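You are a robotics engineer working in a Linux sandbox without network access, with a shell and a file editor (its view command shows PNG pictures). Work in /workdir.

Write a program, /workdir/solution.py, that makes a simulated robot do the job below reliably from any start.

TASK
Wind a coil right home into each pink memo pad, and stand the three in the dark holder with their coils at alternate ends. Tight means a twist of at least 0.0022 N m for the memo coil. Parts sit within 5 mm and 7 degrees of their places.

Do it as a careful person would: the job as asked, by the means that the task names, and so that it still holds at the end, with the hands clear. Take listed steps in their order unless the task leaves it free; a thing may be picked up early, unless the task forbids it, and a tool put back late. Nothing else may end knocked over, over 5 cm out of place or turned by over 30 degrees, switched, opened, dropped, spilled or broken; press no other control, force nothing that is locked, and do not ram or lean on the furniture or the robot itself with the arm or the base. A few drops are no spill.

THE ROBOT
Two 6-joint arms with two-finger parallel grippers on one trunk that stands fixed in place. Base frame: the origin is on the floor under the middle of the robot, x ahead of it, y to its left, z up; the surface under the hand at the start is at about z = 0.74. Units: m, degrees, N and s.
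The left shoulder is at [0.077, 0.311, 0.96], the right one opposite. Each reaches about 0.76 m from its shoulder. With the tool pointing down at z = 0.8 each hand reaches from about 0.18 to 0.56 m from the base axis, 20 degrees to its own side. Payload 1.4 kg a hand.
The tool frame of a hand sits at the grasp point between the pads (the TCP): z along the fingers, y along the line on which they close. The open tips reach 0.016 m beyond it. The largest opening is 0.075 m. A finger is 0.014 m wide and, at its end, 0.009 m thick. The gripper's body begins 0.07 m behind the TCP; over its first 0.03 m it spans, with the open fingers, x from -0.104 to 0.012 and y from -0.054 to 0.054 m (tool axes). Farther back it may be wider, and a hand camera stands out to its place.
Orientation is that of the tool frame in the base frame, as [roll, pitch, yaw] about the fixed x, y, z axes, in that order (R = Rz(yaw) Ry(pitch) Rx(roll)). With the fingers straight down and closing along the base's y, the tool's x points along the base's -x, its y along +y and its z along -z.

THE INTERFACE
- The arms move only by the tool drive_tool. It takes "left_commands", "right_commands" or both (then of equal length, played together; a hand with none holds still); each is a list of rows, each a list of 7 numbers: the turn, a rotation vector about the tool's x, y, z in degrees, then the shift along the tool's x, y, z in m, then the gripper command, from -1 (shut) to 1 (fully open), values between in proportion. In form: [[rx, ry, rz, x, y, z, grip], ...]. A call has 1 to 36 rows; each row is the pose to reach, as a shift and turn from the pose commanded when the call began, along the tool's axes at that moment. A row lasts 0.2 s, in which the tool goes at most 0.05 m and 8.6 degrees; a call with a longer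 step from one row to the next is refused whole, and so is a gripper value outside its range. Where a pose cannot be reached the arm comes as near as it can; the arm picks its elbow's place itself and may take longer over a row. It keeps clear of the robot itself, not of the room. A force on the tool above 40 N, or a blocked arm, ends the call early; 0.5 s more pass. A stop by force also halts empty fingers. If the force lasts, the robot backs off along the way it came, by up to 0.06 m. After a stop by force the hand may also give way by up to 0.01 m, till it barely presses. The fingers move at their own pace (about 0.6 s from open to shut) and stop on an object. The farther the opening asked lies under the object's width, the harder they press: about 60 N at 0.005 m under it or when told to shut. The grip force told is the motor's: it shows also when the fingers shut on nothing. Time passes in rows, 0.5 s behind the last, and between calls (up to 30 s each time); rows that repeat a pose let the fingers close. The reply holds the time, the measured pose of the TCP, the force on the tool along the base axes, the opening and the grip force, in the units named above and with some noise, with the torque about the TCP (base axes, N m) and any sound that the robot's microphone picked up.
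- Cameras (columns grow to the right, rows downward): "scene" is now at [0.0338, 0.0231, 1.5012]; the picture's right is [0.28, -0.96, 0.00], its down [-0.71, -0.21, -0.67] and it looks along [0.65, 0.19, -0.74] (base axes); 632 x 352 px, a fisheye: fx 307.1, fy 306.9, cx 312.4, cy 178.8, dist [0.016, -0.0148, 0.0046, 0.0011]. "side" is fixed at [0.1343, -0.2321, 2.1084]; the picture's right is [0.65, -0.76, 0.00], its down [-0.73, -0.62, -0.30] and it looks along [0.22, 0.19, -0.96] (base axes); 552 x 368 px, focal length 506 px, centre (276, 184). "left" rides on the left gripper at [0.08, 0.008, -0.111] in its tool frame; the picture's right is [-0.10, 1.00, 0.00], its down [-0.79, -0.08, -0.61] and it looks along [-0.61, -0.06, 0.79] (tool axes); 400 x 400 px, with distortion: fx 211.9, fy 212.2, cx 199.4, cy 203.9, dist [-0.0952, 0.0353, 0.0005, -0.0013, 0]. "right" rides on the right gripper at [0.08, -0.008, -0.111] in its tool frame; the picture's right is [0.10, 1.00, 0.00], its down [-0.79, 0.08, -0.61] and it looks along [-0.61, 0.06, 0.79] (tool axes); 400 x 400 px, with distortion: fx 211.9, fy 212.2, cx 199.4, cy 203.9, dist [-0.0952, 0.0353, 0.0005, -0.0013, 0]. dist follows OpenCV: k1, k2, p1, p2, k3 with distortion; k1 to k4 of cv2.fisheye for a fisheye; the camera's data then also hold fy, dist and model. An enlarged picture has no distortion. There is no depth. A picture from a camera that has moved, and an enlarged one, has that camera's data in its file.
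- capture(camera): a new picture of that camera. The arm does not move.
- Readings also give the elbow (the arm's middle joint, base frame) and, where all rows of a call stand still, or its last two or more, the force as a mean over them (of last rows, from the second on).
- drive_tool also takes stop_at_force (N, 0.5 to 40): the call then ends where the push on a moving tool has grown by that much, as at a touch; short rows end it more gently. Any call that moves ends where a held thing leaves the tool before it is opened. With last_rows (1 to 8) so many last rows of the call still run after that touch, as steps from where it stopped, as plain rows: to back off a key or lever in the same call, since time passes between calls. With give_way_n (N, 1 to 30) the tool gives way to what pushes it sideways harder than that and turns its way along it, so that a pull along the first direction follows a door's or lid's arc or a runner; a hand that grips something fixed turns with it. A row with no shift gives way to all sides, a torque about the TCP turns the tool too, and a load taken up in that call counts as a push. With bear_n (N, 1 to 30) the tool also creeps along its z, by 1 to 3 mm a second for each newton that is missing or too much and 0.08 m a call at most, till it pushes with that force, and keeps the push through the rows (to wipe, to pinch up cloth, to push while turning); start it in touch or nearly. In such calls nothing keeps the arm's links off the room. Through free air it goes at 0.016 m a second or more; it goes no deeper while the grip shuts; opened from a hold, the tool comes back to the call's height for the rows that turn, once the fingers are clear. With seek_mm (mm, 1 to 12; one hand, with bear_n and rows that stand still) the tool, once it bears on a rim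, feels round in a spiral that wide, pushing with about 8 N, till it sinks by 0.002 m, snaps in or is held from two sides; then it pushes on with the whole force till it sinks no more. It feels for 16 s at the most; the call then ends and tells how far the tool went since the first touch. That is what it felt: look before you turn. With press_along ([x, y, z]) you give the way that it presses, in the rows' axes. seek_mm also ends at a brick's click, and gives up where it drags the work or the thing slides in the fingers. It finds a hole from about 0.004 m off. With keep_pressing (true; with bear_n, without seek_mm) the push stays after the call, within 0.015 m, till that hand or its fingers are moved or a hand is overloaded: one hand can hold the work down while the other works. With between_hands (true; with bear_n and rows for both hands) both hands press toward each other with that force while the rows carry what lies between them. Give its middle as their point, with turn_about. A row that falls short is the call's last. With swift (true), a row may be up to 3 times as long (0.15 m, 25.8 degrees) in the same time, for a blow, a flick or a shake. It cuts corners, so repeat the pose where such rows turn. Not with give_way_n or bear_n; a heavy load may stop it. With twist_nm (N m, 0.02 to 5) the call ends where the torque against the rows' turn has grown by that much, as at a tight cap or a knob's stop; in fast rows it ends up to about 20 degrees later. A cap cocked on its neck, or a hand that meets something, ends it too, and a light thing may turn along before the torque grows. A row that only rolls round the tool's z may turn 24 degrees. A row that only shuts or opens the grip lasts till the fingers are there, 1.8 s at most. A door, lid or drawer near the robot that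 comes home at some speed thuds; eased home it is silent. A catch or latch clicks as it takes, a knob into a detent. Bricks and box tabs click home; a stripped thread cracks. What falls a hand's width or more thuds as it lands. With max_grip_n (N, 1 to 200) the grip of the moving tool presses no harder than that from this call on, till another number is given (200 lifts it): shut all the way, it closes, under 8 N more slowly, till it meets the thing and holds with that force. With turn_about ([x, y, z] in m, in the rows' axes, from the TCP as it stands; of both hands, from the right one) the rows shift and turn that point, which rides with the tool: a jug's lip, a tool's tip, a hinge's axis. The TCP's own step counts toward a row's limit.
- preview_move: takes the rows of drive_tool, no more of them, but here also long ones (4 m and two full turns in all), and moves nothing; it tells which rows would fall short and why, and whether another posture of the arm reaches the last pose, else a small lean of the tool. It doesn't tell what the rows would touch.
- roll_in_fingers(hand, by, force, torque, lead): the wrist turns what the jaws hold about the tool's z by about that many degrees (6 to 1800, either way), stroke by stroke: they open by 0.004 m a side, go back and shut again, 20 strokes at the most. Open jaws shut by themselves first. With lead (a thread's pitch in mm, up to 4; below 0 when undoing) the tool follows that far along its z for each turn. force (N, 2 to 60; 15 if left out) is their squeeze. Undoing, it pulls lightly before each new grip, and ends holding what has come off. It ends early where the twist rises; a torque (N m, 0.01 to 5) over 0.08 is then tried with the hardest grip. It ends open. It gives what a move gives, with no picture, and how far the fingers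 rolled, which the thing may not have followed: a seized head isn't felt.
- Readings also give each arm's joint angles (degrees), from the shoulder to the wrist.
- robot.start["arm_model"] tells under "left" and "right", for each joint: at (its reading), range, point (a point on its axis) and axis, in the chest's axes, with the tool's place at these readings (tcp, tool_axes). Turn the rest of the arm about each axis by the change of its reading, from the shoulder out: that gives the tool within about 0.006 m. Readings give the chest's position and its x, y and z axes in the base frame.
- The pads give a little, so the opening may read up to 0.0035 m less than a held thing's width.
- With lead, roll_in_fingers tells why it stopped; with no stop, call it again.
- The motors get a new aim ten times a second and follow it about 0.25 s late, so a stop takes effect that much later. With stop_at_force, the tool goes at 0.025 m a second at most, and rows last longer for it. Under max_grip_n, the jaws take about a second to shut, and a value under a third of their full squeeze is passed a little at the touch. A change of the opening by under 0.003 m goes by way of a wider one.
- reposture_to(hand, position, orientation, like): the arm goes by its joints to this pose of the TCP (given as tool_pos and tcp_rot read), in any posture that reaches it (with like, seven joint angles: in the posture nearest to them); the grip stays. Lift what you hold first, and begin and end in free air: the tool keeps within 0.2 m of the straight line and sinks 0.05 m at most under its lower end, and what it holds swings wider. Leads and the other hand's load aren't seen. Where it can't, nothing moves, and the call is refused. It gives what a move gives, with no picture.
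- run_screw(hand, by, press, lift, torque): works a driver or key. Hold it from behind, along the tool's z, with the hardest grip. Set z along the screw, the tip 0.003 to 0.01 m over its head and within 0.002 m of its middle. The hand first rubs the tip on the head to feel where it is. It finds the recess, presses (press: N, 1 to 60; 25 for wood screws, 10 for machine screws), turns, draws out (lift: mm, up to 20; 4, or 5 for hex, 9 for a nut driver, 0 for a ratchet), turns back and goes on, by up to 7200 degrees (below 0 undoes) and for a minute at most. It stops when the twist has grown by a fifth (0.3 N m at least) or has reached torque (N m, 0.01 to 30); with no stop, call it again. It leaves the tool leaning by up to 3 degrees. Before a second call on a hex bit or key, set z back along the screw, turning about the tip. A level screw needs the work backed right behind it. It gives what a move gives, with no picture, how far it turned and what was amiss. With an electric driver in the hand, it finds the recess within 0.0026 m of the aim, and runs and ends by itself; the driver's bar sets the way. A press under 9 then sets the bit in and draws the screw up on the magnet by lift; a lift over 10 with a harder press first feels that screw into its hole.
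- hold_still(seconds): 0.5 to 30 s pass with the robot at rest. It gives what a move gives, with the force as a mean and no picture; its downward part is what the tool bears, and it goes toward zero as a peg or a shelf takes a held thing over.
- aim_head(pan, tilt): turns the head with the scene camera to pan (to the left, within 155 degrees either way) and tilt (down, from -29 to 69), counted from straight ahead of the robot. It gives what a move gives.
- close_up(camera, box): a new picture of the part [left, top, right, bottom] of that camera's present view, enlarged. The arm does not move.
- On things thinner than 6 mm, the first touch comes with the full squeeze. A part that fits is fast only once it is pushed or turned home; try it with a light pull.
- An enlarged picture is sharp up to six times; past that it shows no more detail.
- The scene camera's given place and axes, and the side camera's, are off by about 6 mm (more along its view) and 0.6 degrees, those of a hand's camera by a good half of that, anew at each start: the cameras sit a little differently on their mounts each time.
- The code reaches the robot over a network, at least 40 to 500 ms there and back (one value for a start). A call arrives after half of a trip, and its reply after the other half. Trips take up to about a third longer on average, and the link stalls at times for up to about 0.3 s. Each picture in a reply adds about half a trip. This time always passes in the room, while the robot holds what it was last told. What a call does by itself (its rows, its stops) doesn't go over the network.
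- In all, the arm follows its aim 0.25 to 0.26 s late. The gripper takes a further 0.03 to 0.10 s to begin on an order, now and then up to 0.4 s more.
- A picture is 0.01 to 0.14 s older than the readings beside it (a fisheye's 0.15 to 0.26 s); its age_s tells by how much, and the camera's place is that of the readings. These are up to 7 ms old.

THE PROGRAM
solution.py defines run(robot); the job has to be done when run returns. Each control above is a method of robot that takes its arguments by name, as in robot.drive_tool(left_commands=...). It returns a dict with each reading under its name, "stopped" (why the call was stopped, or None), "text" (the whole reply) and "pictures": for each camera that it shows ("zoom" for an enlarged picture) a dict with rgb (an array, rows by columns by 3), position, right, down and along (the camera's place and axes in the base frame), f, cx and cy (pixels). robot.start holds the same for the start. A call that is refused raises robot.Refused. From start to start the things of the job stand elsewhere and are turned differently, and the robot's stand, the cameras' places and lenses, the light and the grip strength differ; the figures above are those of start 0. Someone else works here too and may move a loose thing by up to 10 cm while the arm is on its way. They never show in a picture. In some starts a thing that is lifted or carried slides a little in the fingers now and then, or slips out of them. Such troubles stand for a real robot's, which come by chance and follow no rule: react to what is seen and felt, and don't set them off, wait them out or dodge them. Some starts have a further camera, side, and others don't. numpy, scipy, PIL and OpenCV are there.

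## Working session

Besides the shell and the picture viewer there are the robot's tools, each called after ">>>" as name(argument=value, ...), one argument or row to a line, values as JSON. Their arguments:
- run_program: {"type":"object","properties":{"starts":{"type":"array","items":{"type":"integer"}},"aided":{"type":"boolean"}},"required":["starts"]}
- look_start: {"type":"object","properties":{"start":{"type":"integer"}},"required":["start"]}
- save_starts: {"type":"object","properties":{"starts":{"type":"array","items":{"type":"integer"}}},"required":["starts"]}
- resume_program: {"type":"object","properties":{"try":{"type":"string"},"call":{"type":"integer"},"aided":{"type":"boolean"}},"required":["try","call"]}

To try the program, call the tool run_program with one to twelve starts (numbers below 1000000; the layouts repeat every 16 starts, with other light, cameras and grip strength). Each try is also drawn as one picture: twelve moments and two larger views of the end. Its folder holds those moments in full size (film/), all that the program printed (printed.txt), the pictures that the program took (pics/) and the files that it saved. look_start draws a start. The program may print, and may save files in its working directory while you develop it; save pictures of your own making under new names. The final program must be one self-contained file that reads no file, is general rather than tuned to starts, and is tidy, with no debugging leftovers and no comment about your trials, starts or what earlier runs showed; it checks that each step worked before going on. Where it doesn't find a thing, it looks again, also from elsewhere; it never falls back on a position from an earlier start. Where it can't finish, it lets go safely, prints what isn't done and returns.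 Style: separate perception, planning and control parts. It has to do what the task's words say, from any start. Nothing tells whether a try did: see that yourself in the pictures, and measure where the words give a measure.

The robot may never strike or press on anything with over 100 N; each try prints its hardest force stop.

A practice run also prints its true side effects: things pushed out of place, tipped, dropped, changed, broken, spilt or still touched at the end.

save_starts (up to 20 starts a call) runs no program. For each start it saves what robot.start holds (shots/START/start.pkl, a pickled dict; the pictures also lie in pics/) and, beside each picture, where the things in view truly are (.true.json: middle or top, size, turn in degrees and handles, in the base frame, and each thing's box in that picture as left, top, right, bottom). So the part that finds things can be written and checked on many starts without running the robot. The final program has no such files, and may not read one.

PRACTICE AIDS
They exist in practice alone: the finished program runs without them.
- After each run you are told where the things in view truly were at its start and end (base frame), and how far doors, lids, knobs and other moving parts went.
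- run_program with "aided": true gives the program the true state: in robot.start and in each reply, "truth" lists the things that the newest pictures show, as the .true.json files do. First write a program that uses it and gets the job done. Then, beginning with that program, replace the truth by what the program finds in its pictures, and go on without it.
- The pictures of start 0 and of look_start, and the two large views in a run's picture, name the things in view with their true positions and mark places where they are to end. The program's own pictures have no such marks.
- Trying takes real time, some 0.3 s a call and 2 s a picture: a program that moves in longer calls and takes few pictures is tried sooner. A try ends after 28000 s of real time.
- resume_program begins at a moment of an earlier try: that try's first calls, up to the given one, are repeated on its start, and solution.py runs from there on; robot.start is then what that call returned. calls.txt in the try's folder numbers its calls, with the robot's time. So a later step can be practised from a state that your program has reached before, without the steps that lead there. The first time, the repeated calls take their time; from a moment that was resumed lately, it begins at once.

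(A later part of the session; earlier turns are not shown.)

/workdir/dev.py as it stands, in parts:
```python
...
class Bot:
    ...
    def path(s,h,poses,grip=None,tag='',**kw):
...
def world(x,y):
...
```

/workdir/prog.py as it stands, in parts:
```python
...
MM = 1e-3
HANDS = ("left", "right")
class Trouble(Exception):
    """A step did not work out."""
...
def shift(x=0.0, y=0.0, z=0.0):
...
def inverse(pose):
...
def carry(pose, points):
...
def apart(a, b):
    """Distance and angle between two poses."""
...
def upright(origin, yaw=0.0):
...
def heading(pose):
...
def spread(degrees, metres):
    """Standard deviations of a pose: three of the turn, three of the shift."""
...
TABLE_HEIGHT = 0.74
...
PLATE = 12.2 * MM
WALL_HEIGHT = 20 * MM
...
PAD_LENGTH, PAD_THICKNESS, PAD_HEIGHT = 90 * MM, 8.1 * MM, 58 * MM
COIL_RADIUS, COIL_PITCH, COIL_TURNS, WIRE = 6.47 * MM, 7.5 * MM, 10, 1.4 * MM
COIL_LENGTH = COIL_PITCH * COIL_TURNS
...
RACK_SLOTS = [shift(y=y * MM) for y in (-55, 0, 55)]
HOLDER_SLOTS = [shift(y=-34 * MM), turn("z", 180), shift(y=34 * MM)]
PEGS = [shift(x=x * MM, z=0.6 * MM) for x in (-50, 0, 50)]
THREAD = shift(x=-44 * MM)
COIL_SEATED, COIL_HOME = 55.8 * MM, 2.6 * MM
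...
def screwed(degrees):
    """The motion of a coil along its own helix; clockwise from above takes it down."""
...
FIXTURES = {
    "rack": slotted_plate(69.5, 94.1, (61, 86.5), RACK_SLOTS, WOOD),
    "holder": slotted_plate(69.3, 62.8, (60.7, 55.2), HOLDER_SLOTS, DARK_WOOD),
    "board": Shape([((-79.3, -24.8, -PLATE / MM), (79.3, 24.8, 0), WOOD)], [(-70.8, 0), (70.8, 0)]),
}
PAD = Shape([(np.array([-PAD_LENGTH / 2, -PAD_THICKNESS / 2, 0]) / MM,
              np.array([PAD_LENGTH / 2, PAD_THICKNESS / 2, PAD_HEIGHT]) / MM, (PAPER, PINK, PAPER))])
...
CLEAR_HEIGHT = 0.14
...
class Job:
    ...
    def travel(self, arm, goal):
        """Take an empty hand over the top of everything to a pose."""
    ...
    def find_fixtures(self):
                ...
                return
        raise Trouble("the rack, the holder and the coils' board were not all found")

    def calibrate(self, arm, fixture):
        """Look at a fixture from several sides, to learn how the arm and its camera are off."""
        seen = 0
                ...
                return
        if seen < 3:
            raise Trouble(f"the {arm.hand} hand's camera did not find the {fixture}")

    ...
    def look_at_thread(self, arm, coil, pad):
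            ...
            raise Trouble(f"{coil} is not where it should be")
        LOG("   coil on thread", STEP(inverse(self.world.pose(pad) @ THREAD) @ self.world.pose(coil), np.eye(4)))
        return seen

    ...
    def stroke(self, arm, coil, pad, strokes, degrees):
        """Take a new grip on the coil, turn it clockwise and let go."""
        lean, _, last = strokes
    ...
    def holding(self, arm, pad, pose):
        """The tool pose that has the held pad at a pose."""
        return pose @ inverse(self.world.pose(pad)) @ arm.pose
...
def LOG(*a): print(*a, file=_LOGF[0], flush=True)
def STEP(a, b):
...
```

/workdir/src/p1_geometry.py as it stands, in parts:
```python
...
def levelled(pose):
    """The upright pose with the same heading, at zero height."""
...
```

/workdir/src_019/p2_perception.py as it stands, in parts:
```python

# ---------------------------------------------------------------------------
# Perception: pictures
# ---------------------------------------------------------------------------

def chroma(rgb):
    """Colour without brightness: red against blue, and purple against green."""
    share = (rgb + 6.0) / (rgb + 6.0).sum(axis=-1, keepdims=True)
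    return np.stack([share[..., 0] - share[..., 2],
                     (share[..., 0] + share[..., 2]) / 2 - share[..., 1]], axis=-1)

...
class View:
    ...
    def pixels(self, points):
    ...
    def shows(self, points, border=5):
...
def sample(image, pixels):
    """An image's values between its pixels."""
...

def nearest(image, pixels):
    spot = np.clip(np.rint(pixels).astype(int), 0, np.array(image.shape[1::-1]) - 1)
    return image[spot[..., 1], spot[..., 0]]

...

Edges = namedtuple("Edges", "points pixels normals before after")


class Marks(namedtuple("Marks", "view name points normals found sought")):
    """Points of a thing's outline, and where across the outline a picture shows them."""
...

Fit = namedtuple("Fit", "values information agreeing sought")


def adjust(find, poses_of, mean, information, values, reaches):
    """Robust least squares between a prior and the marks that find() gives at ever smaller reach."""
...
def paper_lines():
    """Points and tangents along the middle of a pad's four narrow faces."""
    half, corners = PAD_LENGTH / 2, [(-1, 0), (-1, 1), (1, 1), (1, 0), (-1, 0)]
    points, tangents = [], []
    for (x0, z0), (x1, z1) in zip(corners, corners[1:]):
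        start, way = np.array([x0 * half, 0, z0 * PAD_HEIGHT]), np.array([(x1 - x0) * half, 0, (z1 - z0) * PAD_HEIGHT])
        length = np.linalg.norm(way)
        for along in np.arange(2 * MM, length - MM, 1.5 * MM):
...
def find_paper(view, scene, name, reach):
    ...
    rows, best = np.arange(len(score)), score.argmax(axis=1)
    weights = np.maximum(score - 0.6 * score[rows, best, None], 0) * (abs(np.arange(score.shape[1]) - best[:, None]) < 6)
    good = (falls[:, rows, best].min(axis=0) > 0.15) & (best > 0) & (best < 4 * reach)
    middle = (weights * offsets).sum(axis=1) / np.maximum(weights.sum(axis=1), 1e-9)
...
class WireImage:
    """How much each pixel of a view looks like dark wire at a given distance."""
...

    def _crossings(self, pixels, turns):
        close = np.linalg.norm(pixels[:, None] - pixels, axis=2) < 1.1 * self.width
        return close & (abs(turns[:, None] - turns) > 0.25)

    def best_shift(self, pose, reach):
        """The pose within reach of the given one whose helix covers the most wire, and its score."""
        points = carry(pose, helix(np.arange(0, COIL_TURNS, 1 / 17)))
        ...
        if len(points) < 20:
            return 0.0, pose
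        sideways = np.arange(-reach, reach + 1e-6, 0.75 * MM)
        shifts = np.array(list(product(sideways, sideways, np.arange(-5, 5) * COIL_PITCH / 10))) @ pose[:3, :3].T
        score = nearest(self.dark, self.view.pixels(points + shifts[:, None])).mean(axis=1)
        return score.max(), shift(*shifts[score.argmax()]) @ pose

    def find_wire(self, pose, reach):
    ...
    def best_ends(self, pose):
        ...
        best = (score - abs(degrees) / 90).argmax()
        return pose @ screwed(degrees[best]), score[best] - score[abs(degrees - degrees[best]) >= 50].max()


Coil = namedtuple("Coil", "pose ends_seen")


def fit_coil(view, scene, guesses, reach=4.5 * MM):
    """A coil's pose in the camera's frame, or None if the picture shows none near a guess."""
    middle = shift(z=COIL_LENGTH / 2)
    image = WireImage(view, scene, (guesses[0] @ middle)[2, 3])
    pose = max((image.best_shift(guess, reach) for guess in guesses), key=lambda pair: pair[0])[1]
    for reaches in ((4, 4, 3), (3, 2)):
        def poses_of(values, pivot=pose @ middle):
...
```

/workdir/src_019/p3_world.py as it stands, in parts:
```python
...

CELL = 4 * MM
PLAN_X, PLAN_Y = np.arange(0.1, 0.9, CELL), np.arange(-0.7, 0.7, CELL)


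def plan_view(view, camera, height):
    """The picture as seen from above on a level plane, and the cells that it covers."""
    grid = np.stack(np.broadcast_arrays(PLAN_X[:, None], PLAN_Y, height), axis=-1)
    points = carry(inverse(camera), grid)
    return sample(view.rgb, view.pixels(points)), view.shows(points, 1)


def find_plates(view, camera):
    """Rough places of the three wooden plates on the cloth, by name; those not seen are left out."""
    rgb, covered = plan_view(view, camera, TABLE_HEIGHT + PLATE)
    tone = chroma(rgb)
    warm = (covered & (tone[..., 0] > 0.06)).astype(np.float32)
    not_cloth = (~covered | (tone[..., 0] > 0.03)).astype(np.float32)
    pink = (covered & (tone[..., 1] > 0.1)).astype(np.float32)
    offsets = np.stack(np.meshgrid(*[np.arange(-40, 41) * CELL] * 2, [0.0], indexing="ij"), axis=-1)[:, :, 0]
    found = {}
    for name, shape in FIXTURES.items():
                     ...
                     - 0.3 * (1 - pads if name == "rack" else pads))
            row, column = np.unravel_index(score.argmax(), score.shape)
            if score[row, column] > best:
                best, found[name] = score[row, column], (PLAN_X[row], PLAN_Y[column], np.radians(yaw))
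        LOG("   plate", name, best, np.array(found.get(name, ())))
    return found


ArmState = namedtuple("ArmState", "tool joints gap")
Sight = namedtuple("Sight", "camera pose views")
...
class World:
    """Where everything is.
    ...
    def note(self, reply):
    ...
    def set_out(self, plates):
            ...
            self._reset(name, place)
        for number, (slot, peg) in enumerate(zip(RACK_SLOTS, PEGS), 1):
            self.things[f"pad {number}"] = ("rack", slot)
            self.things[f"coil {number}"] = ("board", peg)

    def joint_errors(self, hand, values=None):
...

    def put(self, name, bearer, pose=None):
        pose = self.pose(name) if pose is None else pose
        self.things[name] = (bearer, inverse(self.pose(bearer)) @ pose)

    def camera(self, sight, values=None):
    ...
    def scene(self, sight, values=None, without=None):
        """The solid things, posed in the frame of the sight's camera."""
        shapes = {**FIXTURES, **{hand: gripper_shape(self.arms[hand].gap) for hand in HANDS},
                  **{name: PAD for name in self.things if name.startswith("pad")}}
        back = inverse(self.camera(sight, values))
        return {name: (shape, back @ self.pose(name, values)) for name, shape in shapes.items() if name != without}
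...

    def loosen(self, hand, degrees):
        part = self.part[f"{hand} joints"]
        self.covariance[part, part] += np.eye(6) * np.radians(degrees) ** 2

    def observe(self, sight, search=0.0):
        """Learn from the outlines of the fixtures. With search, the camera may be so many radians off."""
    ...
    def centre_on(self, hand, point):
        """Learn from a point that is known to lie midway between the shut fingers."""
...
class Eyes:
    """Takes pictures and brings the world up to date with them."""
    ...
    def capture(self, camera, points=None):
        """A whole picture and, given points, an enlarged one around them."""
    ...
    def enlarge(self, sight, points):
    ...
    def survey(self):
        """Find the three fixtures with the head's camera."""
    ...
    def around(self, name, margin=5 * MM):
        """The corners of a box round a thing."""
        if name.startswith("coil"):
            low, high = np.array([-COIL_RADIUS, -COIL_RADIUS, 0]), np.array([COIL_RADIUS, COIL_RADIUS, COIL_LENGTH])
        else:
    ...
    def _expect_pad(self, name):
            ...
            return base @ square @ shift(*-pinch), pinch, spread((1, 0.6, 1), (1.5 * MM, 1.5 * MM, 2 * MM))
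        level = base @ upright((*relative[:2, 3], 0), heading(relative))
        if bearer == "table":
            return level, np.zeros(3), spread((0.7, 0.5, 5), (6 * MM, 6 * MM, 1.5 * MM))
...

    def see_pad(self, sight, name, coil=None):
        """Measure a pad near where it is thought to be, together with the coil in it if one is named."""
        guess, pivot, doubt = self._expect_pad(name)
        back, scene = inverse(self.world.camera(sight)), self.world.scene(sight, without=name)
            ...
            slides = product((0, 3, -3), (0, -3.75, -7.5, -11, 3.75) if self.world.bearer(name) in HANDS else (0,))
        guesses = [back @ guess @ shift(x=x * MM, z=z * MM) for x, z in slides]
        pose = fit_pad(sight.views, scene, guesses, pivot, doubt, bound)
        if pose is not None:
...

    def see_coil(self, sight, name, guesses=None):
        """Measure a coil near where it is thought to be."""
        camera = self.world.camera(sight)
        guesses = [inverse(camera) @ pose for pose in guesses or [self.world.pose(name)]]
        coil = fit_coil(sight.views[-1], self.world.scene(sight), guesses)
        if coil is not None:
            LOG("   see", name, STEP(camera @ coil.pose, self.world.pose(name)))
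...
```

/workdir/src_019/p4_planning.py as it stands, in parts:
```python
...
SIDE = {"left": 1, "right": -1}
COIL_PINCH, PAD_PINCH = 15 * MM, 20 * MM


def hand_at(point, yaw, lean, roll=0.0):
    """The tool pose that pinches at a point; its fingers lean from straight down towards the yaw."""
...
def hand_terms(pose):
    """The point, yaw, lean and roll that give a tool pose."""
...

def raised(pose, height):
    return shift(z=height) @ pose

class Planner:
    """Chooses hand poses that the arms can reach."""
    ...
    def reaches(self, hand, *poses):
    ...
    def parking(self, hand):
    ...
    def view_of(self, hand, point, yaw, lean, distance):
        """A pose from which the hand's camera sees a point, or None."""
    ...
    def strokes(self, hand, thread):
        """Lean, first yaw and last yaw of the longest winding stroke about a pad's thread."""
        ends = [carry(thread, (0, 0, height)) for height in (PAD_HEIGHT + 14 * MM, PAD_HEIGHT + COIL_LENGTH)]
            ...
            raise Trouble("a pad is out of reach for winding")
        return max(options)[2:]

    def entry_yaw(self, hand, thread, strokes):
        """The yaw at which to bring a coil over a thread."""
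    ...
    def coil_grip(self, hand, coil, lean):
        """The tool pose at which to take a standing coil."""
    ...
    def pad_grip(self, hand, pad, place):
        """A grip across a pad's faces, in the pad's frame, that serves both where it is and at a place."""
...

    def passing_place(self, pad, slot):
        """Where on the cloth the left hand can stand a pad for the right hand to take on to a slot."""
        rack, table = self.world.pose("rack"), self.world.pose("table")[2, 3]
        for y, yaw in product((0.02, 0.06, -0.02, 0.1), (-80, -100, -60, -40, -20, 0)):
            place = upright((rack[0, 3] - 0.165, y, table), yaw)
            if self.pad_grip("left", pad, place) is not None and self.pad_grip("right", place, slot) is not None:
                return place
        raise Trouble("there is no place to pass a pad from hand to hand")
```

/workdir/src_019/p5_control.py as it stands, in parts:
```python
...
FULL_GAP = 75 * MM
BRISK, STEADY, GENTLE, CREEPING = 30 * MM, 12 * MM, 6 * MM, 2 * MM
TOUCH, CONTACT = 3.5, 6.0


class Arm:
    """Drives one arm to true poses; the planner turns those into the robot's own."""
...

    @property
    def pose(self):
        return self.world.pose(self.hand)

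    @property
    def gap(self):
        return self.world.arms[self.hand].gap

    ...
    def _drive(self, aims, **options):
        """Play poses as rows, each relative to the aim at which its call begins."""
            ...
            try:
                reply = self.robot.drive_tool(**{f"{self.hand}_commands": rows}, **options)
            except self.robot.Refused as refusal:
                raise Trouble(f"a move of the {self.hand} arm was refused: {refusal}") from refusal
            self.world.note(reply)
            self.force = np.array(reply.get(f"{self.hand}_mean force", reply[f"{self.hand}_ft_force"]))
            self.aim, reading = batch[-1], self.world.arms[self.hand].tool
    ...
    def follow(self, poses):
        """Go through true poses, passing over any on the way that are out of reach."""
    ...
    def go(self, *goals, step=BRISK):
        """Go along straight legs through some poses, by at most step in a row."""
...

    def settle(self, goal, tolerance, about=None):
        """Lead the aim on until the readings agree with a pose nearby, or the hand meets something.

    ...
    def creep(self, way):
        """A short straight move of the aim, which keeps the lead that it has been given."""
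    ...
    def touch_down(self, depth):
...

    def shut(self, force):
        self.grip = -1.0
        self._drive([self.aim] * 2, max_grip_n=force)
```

View /workdir/runs/019_start12/film.png

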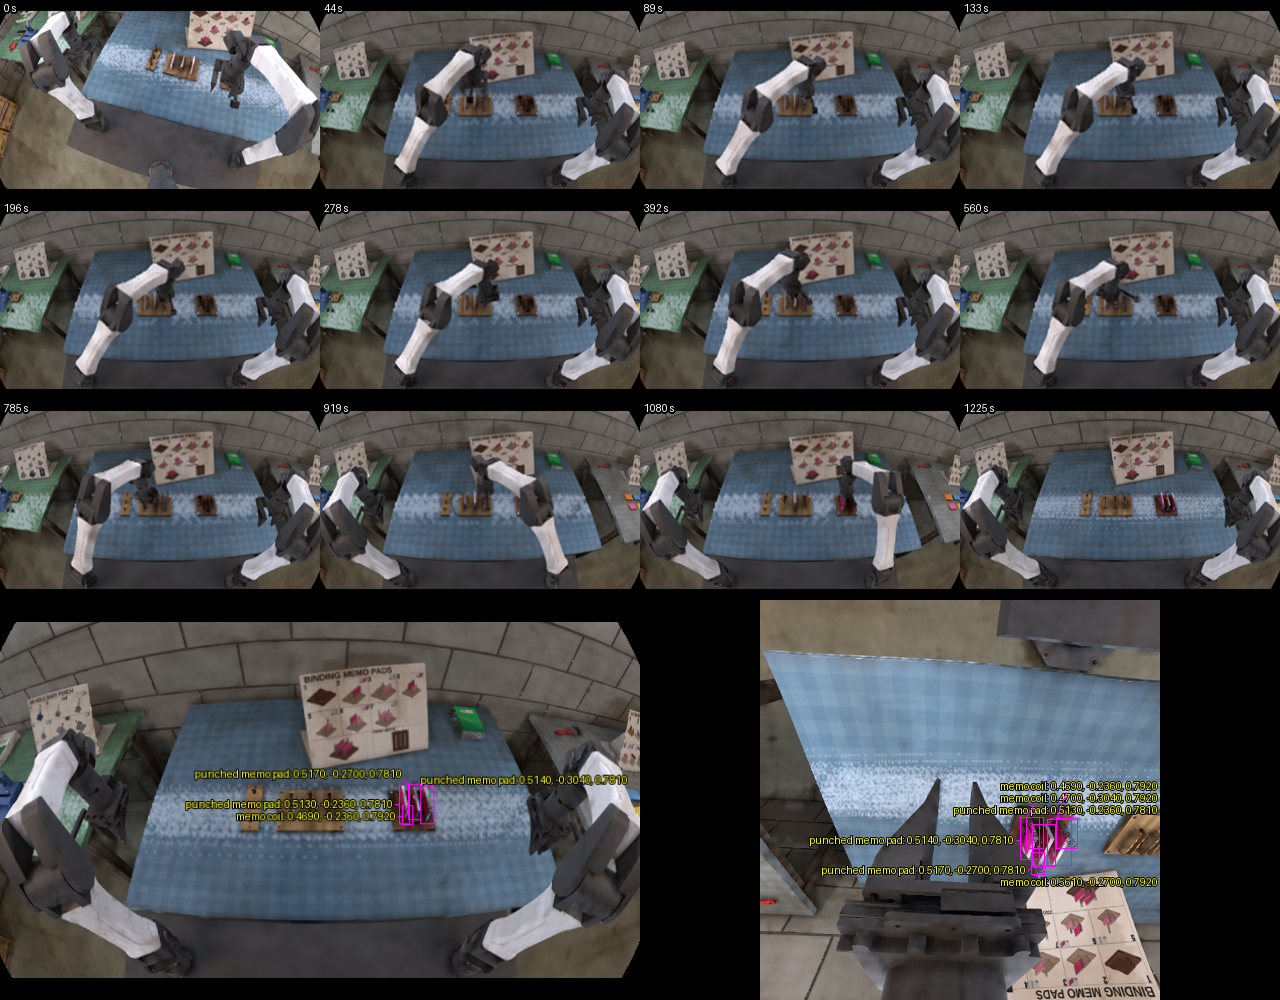

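```bash
cd /workdir
cat > /tmp/sub.py <<'E'
def sub(path, pairs):
    s = open(path).read()
    for a, b in pairs:
        assert s.count(a) == 1, (path, a, s.count(a))
        s = s.replace(a, b)
    open(path, "w").write(s)
E
python3 - <<'E'
import sys; sys.path.insert(0, "/tmp")
from sub import sub
sub("src/p2_perception.py", [
('''def nearest(image, pixels):
''', '''def nearest(image, pixels):
    """An image's values at the nearest pixels."""
'''),
('''Edges = namedtuple("Edges", "points pixels normals before after")


class Marks(''', '''# ---------------------------------------------------------------------------
# Perception: fitting outlines
# ---------------------------------------------------------------------------

Edges = namedtuple("Edges", "points pixels normals before after")
Fit = namedtuple("Fit", "values information agreeing sought")


class Marks('''),
('''Fit = namedtuple("Fit", "values information agreeing sought")


def adjust(''', '''def adjust('''),
('''    half, corners = PAD_LENGTH / 2, [(-1, 0), (-1, 1), (1, 1), (1, 0), (-1, 0)]
    points, tangents = [], []
    for (x0, z0), (x1, z1) in zip(corners, corners[1:]):
        start, way = np.array([x0 * half, 0, z0 * PAD_HEIGHT]), np.array([(x1 - x0) * half, 0, (z1 - z0) * PAD_HEIGHT])
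''', '''    corners = np.array([(-1, 0, 0), (-1, 0, 1), (1, 0, 1), (1, 0, 0), (-1, 0, 0)]) * (PAD_LENGTH / 2, 0, PAD_HEIGHT)
    points, tangents = [], []
    for start, way in zip(corners, np.diff(corners, axis=0)):
'''),
('''    weights = np.maximum(score - 0.6 * score[rows, best, None], 0) * (abs(np.arange(score.shape[1]) - best[:, None]) < 6)
''', '''    near_best = abs(np.arange(score.shape[1]) - best[:, None]) < 6
    weights = np.maximum(score - 0.6 * score[rows, best, None], 0) * near_best
'''),
('''    def _crossings(self, pixels, turns):
''', '''    def _crossings(self, pixels, turns):
        """Which points of the helix lie over which others in the picture."""
'''),
('''Coil = namedtuple("Coil", "pose ends_seen")


def fit_coil(view, scene, guesses, reach=4.5 * MM):
    """A coil's pose in the camera's frame, or None if the picture shows none near a guess."""
    middle = shift(z=COIL_LENGTH / 2)
    image = WireImage(view, scene, (guesses[0] @ middle)[2, 3])
    pose = max((image.best_shift(guess, reach) for guess in guesses), key=lambda pair: pair[0])[1]
''', '''Coil = namedtuple("Coil", "pose ends_seen")


def fit_coil(view, scene, guess, reach):
    """A coil in the camera's frame, or None if the picture shows none within reach of the guess."""
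    middle = shift(z=COIL_LENGTH / 2)
    image = WireImage(view, scene, (guess @ middle)[2, 3])
    pose = image.best_shift(guess, reach)
'''),
('''        """The pose within reach of the given one whose helix covers the most wire, and its score."""''',
 '''        """The pose within reach of the given one whose helix covers the most wire."""'''),
('''            return 0.0, pose
''', '''            return pose
'''),
('''        return score.max(), shift(*shifts[score.argmax()]) @ pose
''', '''        return shift(*shifts[score.argmax()]) @ pose
'''),
])

sub("src/p3_world.py", [
('''CELL = 4 * MM
PLAN_X, PLAN_Y = np.arange(0.1, 0.9, CELL), np.arange(-0.7, 0.7, CELL)


def plan_view(view, camera, height):
    """The picture as seen from above on a level plane, and the cells that it covers."""
    grid = np.stack(np.broadcast_arrays(PLAN_X[:, None], PLAN_Y, height), axis=-1)
    points = carry(inverse(camera), grid)
    return sample(view.rgb, view.pixels(points)), view.shows(points, 1)


def find_plates(view, camera):
    """Rough places of the three wooden plates on the cloth, by name; those not seen are left out."""
    rgb, covered = plan_view(view, camera, TABLE_HEIGHT + PLATE)
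    tone = chroma(rgb)
    warm = (covered & (tone[..., 0] > 0.06)).astype(np.float32)
    not_cloth = (~covered | (tone[..., 0] > 0.03)).astype(np.float32)
    pink = (covered & (tone[..., 1] > 0.1)).astype(np.float32)
    offsets = np.stack(np.meshgrid(*[np.arange(-40, 41) * CELL] * 2, [0.0], indexing="ij"), axis=-1)[:, :, 0]
''', '''def level_grid(middle, half_x, half_y, cell):
    """Points on a level plane round a middle; x grows down the rows and y along them."""
    xs, ys = (np.arange(-round(half / cell), round(half / cell) + 1) * cell for half in (half_x, half_y))
    return np.stack(np.broadcast_arrays(xs[:, None], ys, 0.0), axis=-1) + middle


def plan_view(view, camera, grid):
    """The picture as seen from above on a level grid, and the cells that it covers."""
    points = carry(inverse(camera), grid)
    return sample(view.rgb, view.pixels(points)), view.shows(points, 1)


def find_plates(view, camera):
    """Rough x, y and yaw (radians) of the three wooden plates, by name; those not seen are left out."""
    grid = level_grid((0.5, 0, TABLE_HEIGHT + PLATE), 0.4, 0.7, 4 * MM)
    offsets = level_grid((0, 0, 0), 0.16, 0.16, 4 * MM)
    rgb, covered = plan_view(view, camera, grid)
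    tone = chroma(rgb)
    warm = (covered & (tone[..., 0] > 0.06)).astype(np.float32)
    not_cloth = (~covered | (tone[..., 0] > 0.03)).astype(np.float32)
    pink = (covered & (tone[..., 1] > 0.1)).astype(np.float32)
'''),
('''            row, column = np.unravel_index(score.argmax(), score.shape)
            if score[row, column] > best:
                best, found[name] = score[row, column], (PLAN_X[row], PLAN_Y[column], np.radians(yaw))
        LOG("   plate", name, best, np.array(found.get(name, ())))
    return found


ArmState''', '''            cell = np.unravel_index(score.argmax(), score.shape)
            if score[cell] > best:
                best, found[name] = score[cell], (*grid[cell][:2], np.radians(yaw))
        LOG("   plate", name, best, np.array(found.get(name, ())))
    return found


def find_standing_pad(view, camera, grid, free):
    """The rough pose of a pad on the free cells of a grid on the cloth, either way round, or None.

    A cell is under a pad if the picture is pink or white both at the foot and at the top above it.
    """
    under = free.copy()
    for height in (5 * MM, PAD_HEIGHT / 2, PAD_HEIGHT - 3 * MM):
        rgb, covered = plan_view(view, camera, grid + (0, 0, height))
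        tone, bright = chroma(rgb), rgb.max(axis=-1)
        cloth = np.median(tone[covered], axis=0)
        under &= covered & (np.linalg.norm(tone - cloth, axis=-1) > 0.07) & (bright > 0.6 * np.median(bright))
    count, labels = cv2.connectedComponents(under.astype(np.uint8))
    for label in range(1, count):
        middle, sides, angle = cv2.minAreaRect((grid[labels == label][:, :2] / MM).astype(np.float32))
        if abs(max(sides) * MM - PAD_LENGTH) < 20 * MM and 3 * MM < min(sides) * MM < 3 * PAD_THICKNESS:
            return upright((*np.array(middle) * MM, grid[0, 0, 2]), angle + 90 * (sides[1] > sides[0]))
    return None


ArmState'''),
('''        for number, (slot, peg) in enumerate(zip(RACK_SLOTS, PEGS), 1):
            self.things[f"pad {number}"] = ("rack", slot)
            self.things[f"coil {number}"] = ("board", peg)
''', '''        self.things.update({pad: ("rack", slot) for pad, slot in zip(PADS, RACK_SLOTS)})
        self.things.update({coil: ("board", peg) for coil, peg in zip(COILS, PEGS)})
'''),
('''    def put(self, name, bearer, pose=None):
        pose = self.pose(name) if pose is None else pose
        self.things[name] = (bearer, inverse(self.pose(bearer)) @ pose)
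''', '''    def borne_by(self, bearer):
        """The first thing that a hand, pad or fixture bears, or None."""
        return next((name for name in self.things if self.bearer(name) == bearer), None)

    def put(self, name, bearer, pose=None):
        """From now on a thing moves with that bearer."""
        pose = self.pose(name) if pose is None else pose
        self.things[name] = (bearer, inverse(self.pose(bearer)) @ pose)

    def over(self, fixture, points):
        """Which points are above a fixture's plate."""
        return (abs(carry(inverse(self.pose(fixture)), points)) < FIXTURES[fixture].high[0])[..., :2].all(axis=-1)

    def let_fall(self, name):
        """A thing has left the fingers: expect it upright on whatever is under it."""
        bearer = next((fixture for fixture in FIXTURES if self.over(fixture, self.pose(name)[:3, 3])), "table")
        self.things[name] = (bearer, levelled(inverse(self.pose(bearer)) @ self.pose(name)))
'''),
('''                  **{name: PAD for name in self.things if name.startswith("pad")}}
''', '''                  **dict.fromkeys(PADS, PAD)}
'''),
('''    def loosen(self, hand, degrees):
''', '''    def loosen(self, hand, degrees):
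        """Trust less what has been learnt of an arm's joints."""
'''),
('''        if name.startswith("coil"):
''', '''        if name in COILS:
'''),
('''        level = base @ upright((*relative[:2, 3], 0), heading(relative))
''', '''        level = base @ levelled(relative)
'''),
('''    def see_pad(self, sight, name, coil=None):
        """Measure a pad near where it is thought to be, together with the coil in it if one is named."""
''', '''    def see_pad(self, sight, name, coil=None, ways=(0,)):
        """Measure a pad near where it is thought to be, together with the coil in it if one is named."""
'''),
('''        guesses = [back @ guess @ shift(x=x * MM, z=z * MM) for x, z in slides]
''', '''        guesses = [back @ guess @ upright((x * MM, 0, z * MM), way) for (x, z), way in product(slides, ways)]
'''),
('''    def see_coil(self, sight, name, guesses=None):
        """Measure a coil near where it is thought to be."""
        camera = self.world.camera(sight)
        guesses = [inverse(camera) @ pose for pose in guesses or [self.world.pose(name)]]
        coil = fit_coil(sight.views[-1], self.world.scene(sight), guesses)
''', '''    def search_cloth(self, name):
        """Look with the head's camera for a pad that stands on the cloth, far round its last place."""
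        grid = level_grid((*self.world.pose(name)[:2, 3], self.world.pose("table")[2, 3]), 0.16, 0.16, 1.5 * MM)
        free = ~np.any([self.world.over(fixture, grid) for fixture in FIXTURES], axis=0)
        sight = self.capture("scene", grid.reshape(-1, 3))
        pose = find_standing_pad(sight.views[-1], self.world.camera(sight), grid, free)
        LOG("   search", name, None if pose is None else (pose[:3, 3] * 1e3, heading(pose)))
        if pose is not None:
            self.world.put(name, "table", pose)
            self.enlarge(sight, self.around(name, 25 * MM))
            self.see_pad(sight, name, self.world.borne_by(name), ways=(0, 180))

    def see_coil(self, sight, name, reach=4.5 * MM):
        """Measure a coil near where it is thought to be."""
        camera = self.world.camera(sight)
        coil = fit_coil(sight.views[-1], self.world.scene(sight), inverse(camera) @ self.world.pose(name), reach)
'''),
])

sub("src/p4_planning.py", [
('''COIL_PINCH, PAD_PINCH = 15 * MM, 20 * MM

''', '''COIL_PINCH, PAD_PINCH = 15 * MM, 20 * MM  # how far below its top a thing is held

Strokes = namedtuple("Strokes", "lean first last")

'''),
('''def raised(pose, height):
''', '''def winding(start, axis, degrees, room=np.inf):
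    """Poses after start that turn clockwise about an upright axis and follow the pitch as far as there is room."""
    angles = np.linspace(0, degrees, int(degrees / 7.5) + 2)[1:]
    return [upright((*axis[:2], -min(angle / 360 * COIL_PITCH, room)), -angle) @ shift(*-axis[:2]) @ start
            for angle in angles]


def raised(pose, height):
'''),
('''        """Lean, first yaw and last yaw of the longest winding stroke about a pad's thread."""''',
 '''        """Lean, first yaw and last yaw of the best winding stroke about a pad's thread."""'''),
('''        return max(options)[2:]
''', '''        return Strokes(*max(options)[2:])
'''),
('''    def passing_place(self, pad, slot):
        """Where on the cloth the left hand can stand a pad for the right hand to take on to a slot."""
        rack, table = self.world.pose("rack"), self.world.pose("table")[2, 3]
        for y, yaw in product((0.02, 0.06, -0.02, 0.1), (-80, -100, -60, -40, -20, 0)):
            place = upright((rack[0, 3] - 0.165, y, table), yaw)
            if self.pad_grip("left", pad, place) is not None and self.pad_grip("right", place, slot) is not None:
                return place
        raise Trouble("there is no place to pass a pad from hand to hand")
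''', '''    def cloth_places(self):
        """Poses for a pad on the free cloth in front of the fixtures."""
        x, z = self.world.pose("rack")[0, 3] - 0.165, self.world.pose("table")[2, 3]
        yaws = (-80, -100, -60, -40, -20, 0, 100, 80, 120, 140, 160, 180)
        return [upright((x, y, z), yaw) for y, yaw in product((0.02, 0.06, -0.02, 0.1, -0.1), yaws)]

    def passing(self, pad, slot):
        """Which hand can stand a pad where on the cloth, for the right hand to take it on to a slot."""
        for place, hand in product(self.cloth_places(), HANDS):
            if self.pad_grip(hand, pad, place) is not None and self.pad_grip("right", place, slot) is not None:
                return hand, place
        raise Trouble("there is no way to pass a pad on to the holder")

    def resting_place(self, hand, grip):
        """Where on the cloth a hand can stand the pad that it holds with that grip."""
        for place in self.cloth_places():
            if self.reaches(hand, place @ grip, raised(place @ grip, 55 * MM)):
                return place
        raise Trouble("there is no place to stand a pad")
'''),
])

sub("src/p5_control.py", [
('''BRISK, STEADY, GENTLE, CREEPING = 30 * MM, 12 * MM, 6 * MM, 2 * MM
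TOUCH, CONTACT = 3.5, 6.0
''', '''CLEAR_HEIGHT = 0.14  # above the table
BRISK, STEADY, GENTLE, CREEPING = 30 * MM, 12 * MM, 6 * MM, 2 * MM  # per row
TOUCH, CONTACT = 3.5, 6.0  # newtons
'''),
('''    @property
    def pressing(self):
''', '''    @property
    def is_shut(self):
        return self.grip == -1

    @property
    def pressing(self):
'''),
('''            try:
                reply = self.robot.drive_tool(**{f"{self.hand}_commands": rows}, **options)
            except self.robot.Refused as refusal:
                raise Trouble(f"a move of the {self.hand} arm was refused: {refusal}") from refusal
''', '''            reply = self.robot.drive_tool(**{f"{self.hand}_commands": rows}, **options)
'''),
('''    def settle(self, goal, tolerance, about=None):
''', '''    def travel(self, goal):
        """Take the empty hand over the top of everything to a pose."""
        level = self.world.pose("table")[2, 3] + CLEAR_HEIGHT
        rise, drop = (raised(pose, max(0.0, level - pose[2, 3])) for pose in (self.pose, goal))
        self.go(rise, drop, goal)

    def park(self):
        self.travel(self.planner.parking(self.hand))

    def rise(self, height, step=GENTLE):
        self.go(raised(self.pose, height), step=step)

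    def settle(self, goal, tolerance, about=None):
'''),
('''    def shut(self, force):
        self.grip = -1.0
        self._drive([self.aim] * 2, max_grip_n=force)
''', '''    def shut_on(self, name):
        self.grip = -1.0
        self._drive([self.aim] * 2, max_grip_n=GRIPS[name].force)
        self.check_grip(name)

    def check_grip(self, name):
        if abs(self.gap - GRIPS[name].width) > 3 * MM:
            raise Trouble(f"{name} is not between the fingers")

    def look_for(self, name, see):
        """Call see() until it is content: twice from here, then, if the fingers are open, from other sides."""
        if see() or see():
            return
        if not self.is_shut:
            x, y, z, yaw, lean, _ = hand_terms(self.pose)
            for swing in (30, -30, 60):
                pose = hand_at((x, y, z + 10 * MM), yaw + swing, lean)
                if self.planner.reaches(self.hand, pose):
                    self.go(pose, step=STEADY)
                    if see():
                        return
        raise Trouble(f"{name} was not found")
'''),
('''TOUCH, CONTACT = 3.5, 6.0  # newtons
''', '''TOUCH, CONTACT = 3.5, 6.0  # newtons

# The fingers slip on a coil that is home at many times the twist that makes it tight.
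Grip = namedtuple("Grip", "width force")
GRIPS = {**dict.fromkeys(COILS, Grip(COIL_WIDTH, 8)), **dict.fromkeys(PADS, Grip(PAD_THICKNESS, 20))}
'''),
])
E
cat > src/p6_job.py <<'E'


# ---------------------------------------------------------------------------
# The job: winding the coils
# ---------------------------------------------------------------------------

COIL_GAP, PAD_GAP = 28 * MM, 22 * MM
NEAR_ENOUGH = spread(0.8, 0.8 * MM)
OVER_THREAD = spread(0.8, (0.5 * MM, 0.5 * MM, 1.2 * MM))
OVER_SLOT = spread((0.6, 0.8, 0.2), (1.2 * MM, 0.25 * MM, 1.5 * MM))


class Winding:
    """Takes one coil off its peg and winds it home into a pad that stands in the rack."""

    def __init__(self, arm, eyes, coil, pad):
        self.arm, self.eyes, self.world, self.planner = arm, eyes, arm.world, arm.planner
        self.coil, self.pad = coil, pad
        self.peg = self.world.things[coil][1]
        self.tight = False

    @property
    def thread(self):
        return self.world.pose(self.pad) @ THREAD

    @property
    def on_thread(self):
        """The coil's pose in the frame of the thread."""
        return inverse(self.thread) @ self.world.pose(self.coil)

    @property
    def degrees_left(self):
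        return (self.on_thread[2, 3] - COIL_HOME) / COIL_PITCH * 360

    def run(self):
        strokes = self.planner.strokes(self.arm.hand, self.thread)
        LOG("bind", self.coil, self.pad, strokes)
        if self.world.bearer(self.coil) not in (self.arm.hand, self.pad):
            self.take(strokes.lean)
        if self.world.bearer(self.coil) == self.arm.hand:
            self.enter(strokes)
        self.wind(strokes)

    def see_on_peg(self):
        sight = self.eyes.look(self.arm.hand, self.eyes.around(self.coil))
        return self.eyes.see_coil(sight, self.coil) or self.eyes.see_coil(sight, self.coil, reach=9 * MM)

    def see_at_thread(self):
        end_of_pad = carry(self.world.pose(self.pad), [(-PAD_LENGTH / 2, 0, PAD_HEIGHT / 2), (0, 0, PAD_HEIGHT)])
        sight = self.eyes.look(self.arm.hand, np.vstack([self.eyes.around(self.coil), end_of_pad]))
        seen = self.eyes.see_pad(sight, self.pad) and self.eyes.see_coil(sight, self.coil)
        LOG("   coil on thread", STEP(self.on_thread, np.eye(4)))
        return seen

    def look_at_thread(self):
        self.arm.look_for(f"{self.coil} at {self.pad}", self.see_at_thread)

    def take(self, lean):
        arm, coil = self.arm, self.coil
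        arm.open(35 * MM)
        arm.travel(raised(self.planner.coil_grip(arm.hand, self.world.pose(coil), lean), 30 * MM))
        arm.look_for(coil, self.see_on_peg)
        grip = self.planner.coil_grip(arm.hand, self.world.pose(coil), lean)
        arm.go(grip, step=GENTLE)
        arm.settle(grip, NEAR_ENOUGH)
        arm.shut_on(coil)
        self.world.put(coil, arm.hand)
        arm.go(raised(grip, 35 * MM), step=GENTLE)
        arm.go(raised(grip, 85 * MM), step=STEADY)
        arm.check_grip(coil)

    def holding_at(self, point, yaw):
        """The tool pose at that yaw which has the held coil upright, its foot at a point."""
        held = inverse(self.world.pose(self.coil)) @ self.arm.pose
        return upright(point, yaw - hand_terms(held)[3]) @ held

    def enter(self, strokes):
        """Set the coil's end on the first hole and turn it in until it stands by itself."""
        arm, coil = self.arm, self.coil
        yaw = self.planner.entry_yaw(arm.hand, self.thread, strokes)

        def over_thread(height):
            return self.holding_at(carry(self.thread, (0, 0, PAD_HEIGHT)) + (0, 0, height), yaw)

        arm.go(over_thread(20 * MM), over_thread(14 * MM), step=STEADY)
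        self.look_at_thread()
        self.world.centre_on(arm.hand, carry(self.world.pose(coil), (0, 0, COIL_LENGTH - COIL_PINCH)))
        arm.go(over_thread(3 * MM), step=CREEPING)
        for _ in range(4):
            arm.settle(over_thread(3 * MM), OVER_THREAD, self.world.pose(coil))
            self.look_at_thread()
            if np.linalg.norm(self.on_thread[:2, 3]) < 1 * MM:
                break
        seated = over_thread(COIL_SEATED - PAD_HEIGHT)
        try:
            arm.go(seated, step=CREEPING)
            arm.follow(winding(seated, self.world.pose(coil)[:3, 3], yaw - strokes.last))
            self.look_at_thread()
            if self.on_thread[2, 3] > COIL_SEATED - 1.2 * MM:
                raise Trouble(f"{coil} did not enter {self.pad}")
        except Trouble:
            arm.go(seated, raised(seated, 15 * MM), step=CREEPING)
            raise
        self.world.put(coil, self.pad)

    def stroke(self, strokes):
        """Take a new grip on the coil, turn it clockwise and let go."""
        degrees = strokes.first - strokes.last
        foot = self.on_thread[2, 3]
        room = max(foot - COIL_HOME, 0.0)
        point = carry(self.thread, (0, 0, max(foot + COIL_LENGTH - COIL_PINCH, PAD_HEIGHT + 15 * MM)))
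        grip = hand_at(point, strokes.first, strokes.lean)
        self.arm.go(grip)
        self.arm.shut_on(self.coil)
        self.arm.follow(winding(grip, point, degrees, room))
        self.arm.open(COIL_GAP)
        turned = min(degrees, room / COIL_PITCH * 360)
        self.world.put(self.coil, self.pad, self.world.pose(self.coil) @ screwed(-turned))

    def wind(self, strokes):
        """Turn stroke by stroke until the coil is seen to be home and to stay put under the fingers."""
        def see_ends():
            seen = self.see_at_thread()
            return seen and (seen.ends_seen or self.degrees_left > 100)

        span, idle = strokes.first - strokes.last, 0
        self.arm.open(COIL_GAP)
        self.look_at_thread()
        while not self.tight:
            before = self.degrees_left
            for _ in range(int(np.clip(before / span - 1, 1, 3))):
                self.stroke(strokes)
            self.arm.look_for(f"the end of {self.coil}", see_ends)
            LOG("   wind", round(before), round(self.degrees_left), span)
            if before - self.degrees_left < 0.4 * span:
                self.tight = self.degrees_left < 100
                idle += 1
                if idle == 3 and not self.tight:
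                    raise Trouble(f"{self.coil} sticks before it is home")
        home = upright((0, 0, self.on_thread[2, 3]), heading(self.on_thread)) @ screwed(-self.degrees_left)
        self.world.put(self.coil, self.pad, self.thread @ home)
        self.arm.rise(30 * MM, STEADY)

    def put_back(self):
        """Return the held coil to its peg."""
        arm, foot = self.arm, (self.world.pose("board") @ self.peg)[:3, 3]
        yaw = hand_terms(self.planner.coil_grip(arm.hand, upright(foot), hand_terms(arm.pose)[4]))[3]
        arm.go(self.holding_at(foot + (0, 0, 85 * MM), yaw), step=STEADY)
        self.see_on_peg()
        over = self.holding_at((self.world.pose("board") @ self.peg)[:3, 3] + (0, 0, 35 * MM), yaw)
        arm.go(over, step=GENTLE)
        arm.settle(over, NEAR_ENOUGH)
        arm.touch_down(self.world.pose(self.coil)[2, 3] - foot[2] - 2 * MM)
        self.world.put(self.coil, "board")


# ---------------------------------------------------------------------------
# The job: standing the pads in the holder
# ---------------------------------------------------------------------------

class Placing:
    """Brings one pad, with its coil, to its slot in the holder."""

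    def __init__(self, arms, eyes, pad, slot):
        self.arms, self.eyes, self.world, self.planner = arms, eyes, eyes.world, arms["right"].planner
        self.pad, self.slot = pad, slot

    @property
    def pose(self):
        return self.world.pose(self.pad)

    @property
    def goal(self):
        return self.world.pose("holder") @ self.slot

    @property
    def offset(self):
        """The pad's pose in the frame of its slot."""
        return inverse(self.goal) @ self.pose

    @property
    def in_place(self):
        distance, angle = apart(self.pose, self.goal)
        return self.world.bearer(self.pad) == "holder" and distance < 4.5 * MM and angle < 6

    def run(self):
        left, right = self.arms["left"], self.arms["right"]
        if self.world.bearer(self.pad) == "holder" and abs(self.offset[1, 3]) < 3 * MM:
            self.approach(right, self.goal)
        else:
            if self.planner.pad_grip("right", self.pose, self.goal) is None:
                hand, place = self.planner.passing(self.pose, self.goal)
                LOG("passing", hand, place[:3, 3], heading(place))
                (right if hand == "left" else left).park()
                self.take(self.arms[hand], place)
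                self.stand_on_cloth(self.arms[hand], place)
                self.look(self.arms[hand])
            left.park()
            self.take(right, self.goal)
            self.enter_slot(right)
            self.slide_to_stop(right, 6 * MM)
        for _ in range(2):
            if abs(self.offset[0, 3]) > 3 * MM:
                self.take(right, self.goal)
                self.slide_to_stop(right, 3 * MM)
        if not self.in_place:
            raise Trouble(f"{self.pad} is not in its place in the holder")

    def see(self, arm):
        coil = self.world.borne_by(self.pad)
        sight = self.eyes.look(arm.hand, np.vstack([self.eyes.around(self.pad), self.eyes.around(coil)]))
        return self.eyes.see_pad(sight, self.pad, coil)

    def look(self, arm):
        arm.look_for(self.pad, lambda: self.see(arm))

    def approach(self, arm, place):
        """Bring the open hand over the pad and measure it; gives a grip that also serves at a place."""
        grip = self.planner.pad_grip(arm.hand, self.pose, place)
        if grip is None:
            raise Trouble(f"{self.pad} is out of the {arm.hand} hand's reach")
        LOG("take", self.pad, arm.hand, hand_terms(grip))
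        arm.open(PAD_GAP + 6 * MM * (self.world.bearer(self.pad) != "holder"))
        arm.travel(raised(self.pose @ grip, 55 * MM))
        self.look(arm)
        return grip

    def take(self, arm, place):
        grip = self.approach(arm, place)
        goal = self.pose @ grip
        if apart(arm.pose, goal)[1] > 15:
            arm.go(raised(goal, 55 * MM), step=STEADY)
        arm.go(raised(goal, 35 * MM), goal, step=GENTLE)
        arm.settle(goal, NEAR_ENOUGH)
        arm.shut_on(self.pad)
        self.world.put(self.pad, arm.hand)

    def holding_at(self, arm, pose):
        """The tool pose that has the held pad at a pose."""
        return pose @ inverse(self.pose) @ arm.pose

    def bring_over(self, arm, place):
        """Carry the pad low, and round the front of the fixtures."""
        front, _, level = self.world.pose("rack")[:3, 3] + (-0.14, 0, WALL_HEIGHT + 18 * MM)
        start = self.pose
        arm.rise(level - start[2, 3])
        legs = [upright((min(pose[0, 3], front), pose[1, 3], level), heading(pose)) for pose in (start, place)]
        legs.append(raised(place, level - place[2, 3]))
        arm.go(*(self.holding_at(arm, pose) for pose in legs), step=20 * MM)
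        arm.check_grip(self.pad)

    def let_go(self, arm, bearer):
        self.world.put(self.pad, bearer)
        arm.open(PAD_GAP)
        arm.rise(55 * MM)

    def stand_on_cloth(self, arm, place):
        """The pad may have slid down in the fingers, so the cloth is found by touch."""
        self.bring_over(arm, place)
        self.see(arm)
        over = self.holding_at(arm, raised(place, 12 * MM))
        arm.go(over, step=GENTLE)
        arm.settle(over, NEAR_ENOUGH)
        arm.touch_down(self.pose[2, 3] - place[2, 3] - 4 * MM)
        LOG("   down", (self.pose[:3, 3] - place[:3, 3]) * 1e3)
        self.let_go(arm, "table")

    def line_up(self, arm, aside):
        """Hold the pad just above the slot's walls, short of the end stop and a little to one side."""
        def over_slot():
            return self.goal @ shift(-6 * MM, aside, WALL_HEIGHT + 6 * MM)

        arm.go(self.holding_at(arm, over_slot()), step=2 * CREEPING)
        for _ in range(5):
            arm.settle(self.holding_at(arm, over_slot()), OVER_SLOT, over_slot())
            self.look(arm)
            ends = carry(self.offset, [(-22 * MM, 0, 0), (PAD_LENGTH / 2, 0, 0)])
            LOG("   ends", (ends * 1e3).ravel())
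            if abs(ends[:, 1] - aside).max() < 0.4 * MM and ends[1, 0] < PAD_LENGTH / 2 - 3 * MM:
                return

    def enter_slot(self, arm):
        self.bring_over(arm, self.goal @ shift(x=-6 * MM))
        self.look(arm)
        self.world.centre_on(arm.hand, carry(self.pose, (0, 0, PAD_HEIGHT - PAD_PINCH)))
        for aside in (0, 0, 0.6, -0.6, 1.2, -1.2):
            self.line_up(arm, aside * MM)
            for height in (WALL_HEIGHT - 5 * MM, WALL_HEIGHT - 11 * MM):
                if not arm.pressing:
                    arm.creep((0, 0, height - self.offset[2, 3]))
            LOG("   entry", self.offset[:3, 3] * 1e3, arm.force)
            self.look(arm)
            if self.offset[2, 3] < WALL_HEIGHT - 7 * MM:
                return
        raise Trouble(f"{self.pad} does not go into its slot")

    def slide_to_stop(self, arm, height):
        """Move the pad along its slot at that height, set it down and measure it."""
        x, _, z = self.offset[:3, 3]
        arm.creep(self.goal[:3, :3] @ (-1 * MM - x, 0, height - z))
        arm.touch_down(self.offset[2, 3] - 1 * MM)
        LOG("   down", self.offset[:3, 3] * 1e3)
        self.let_go(arm, "holder")
        self.look(arm)
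        LOG("   in slot", STEP(self.offset, np.eye(4)))


# ---------------------------------------------------------------------------
# The job as a whole
# ---------------------------------------------------------------------------

class Job:
    TRIES = 4

    def __init__(self, robot):
        self.robot = robot
        self.mishaps = (Trouble, robot.Refused, np.linalg.LinAlgError)
        self.world = World(robot.start)
        self.eyes = Eyes(robot, self.world)
        self.planner = Planner(self.world)
        self.arms = {hand: Arm(robot, hand, self.world, self.planner) for hand in HANDS}
        self.windings = {coil: Winding(self.arms["left"], self.eyes, coil, pad, peg)
                         for coil, pad, peg in zip(COILS, PADS, PEGS)}
        self.placings = {pad: Placing(self.arms, self.eyes, pad, slot) for pad, slot in zip(PADS, HOLDER_SLOTS)}

    def park(self):
        for arm in self.arms.values():
            arm.park()

    def find_fixtures(self):
        self.park()
        for pan, tilt in ((0, 55), (20, 50), (-20, 50), (0, 42), (0, 66)):
            self.robot.aim_head(pan=pan, tilt=tilt)
            self.world.note(self.robot.hold_still(seconds=0.5))
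            if self.eyes.survey():
                return
        raise Trouble("the rack, the holder and the coils' board were not all found")

    def calibrate(self, arm, fixture):
        """Look at a fixture from several sides, to learn how the arm and its camera are off."""
        seen, point = 0, self.world.pose(fixture)[:3, 3]
        for yaw, lean, distance in ((0, 15, 0.17), (40, 25, 0.13), (-45, 15, 0.14), (-90, 25, 0.12), (-20, 35, 0.13),
                                    (20, 15, 0.2), (-60, 25, 0.19), (0, 35, 0.18), (-30, 5, 0.15)):
            pose = self.planner.view_of(arm.hand, point, yaw * SIDE[arm.hand], lean, distance)
            if pose is not None:
                arm.travel(pose)
                seen += self.world.observe(self.eyes.capture(arm.hand), search=0.06 if seen else 0.15)
            if seen == 5:
                return
        if seen < 3:
            raise Trouble(f"the {arm.hand} hand's camera did not find the {fixture}")

    def clear(self, arm, keep_coil):
        """Leave a hand open above its work, with what it held standing safely."""
        held = self.world.borne_by(arm.hand)
        if held is not None and arm.gap < GRIPS[held].width / 2:
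            self.world.let_fall(held)
        elif held in PADS:
            place = self.planner.resting_place(arm.hand, inverse(self.world.pose(held)) @ arm.pose)
            self.placings[held].stand_on_cloth(arm, place)
        elif held in COILS:
            if keep_coil:
                return
            self.windings[held].put_back()
        if arm.is_shut:
            arm.open(COIL_GAP)
        if arm.pose[2, 3] < self.world.pose("table")[2, 3] + CLEAR_HEIGHT + 20 * MM:
            arm.rise(40 * MM)

    def persist(self, step, *arguments, pad=None):
        """Do a step. After a mishap, clear the hands, look for its pad again and go on from there."""
        for _ in range(self.TRIES - 1):
            try:
                return step(*arguments)
            except self.mishaps as mishap:
                print(f"Trying again: {mishap}")
            for arm in self.arms.values():
                with suppress(*self.mishaps):
                    self.clear(arm, keep_coil=True)
            if pad is not None:
                self.park()
                self.eyes.search_cloth(pad)
        return step(*arguments)

    def work(self):
        left, right = self.arms["left"], self.arms["right"]
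        self.persist(self.find_fixtures)
        self.persist(self.calibrate, right, "holder")
        self.persist(right.park)
        self.persist(self.calibrate, left, "rack")
        for coil in COILS:
            self.persist(self.windings[coil].run)
        first, middle, last = PADS
        for pad in (first, last, middle):
            self.persist(self.placings[pad].run, pad=pad)
        for pad in (first, last):  # once more, as the middle one went in between them
            self.persist(self.placings[pad].run, pad=pad)

    def shortfalls(self):
        for coil, pad in zip(COILS, PADS):
            if not self.windings[coil].tight:
                yield f"{coil} is not wound home into {pad}"
            if pad not in self.world.things or not self.placings[pad].in_place:
                yield f"{pad} does not stand in its place in the holder"

    def run(self):
        try:
            self.work()
        except self.mishaps as mishap:
            print(f"Giving up: {mishap}")
            for arm in self.arms.values():
                with suppress(*self.mishaps):
                    self.clear(arm, keep_coil=False)
        for arm in self.arms.values():
            with suppress(*self.mishaps):
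                arm.park()
        missing = list(self.shortfalls())
        print("Not done: " + "; ".join(missing) if missing else "Done: three bound pads stand in the holder.")


def run(robot):
    Job(robot).run()
E
python3 - <<'E'
import sys; sys.path.insert(0, "/tmp")
from sub import sub
sub("/workdir/src/p6_job.py", [
('''    def __init__(self, arm, eyes, coil, pad):
''', '''    def __init__(self, arm, eyes, coil, pad, peg):
'''),
('''        self.coil, self.pad = coil, pad
        self.peg = self.world.things[coil][1]
''', '''        self.coil, self.pad, self.peg = coil, pad, peg
''')])
E
./dv.sh; python3 -c "import prog"; python3 -m pyflakes prog.py 2>&1 | head
```

```text
python3.13: No module named pyflakes
```

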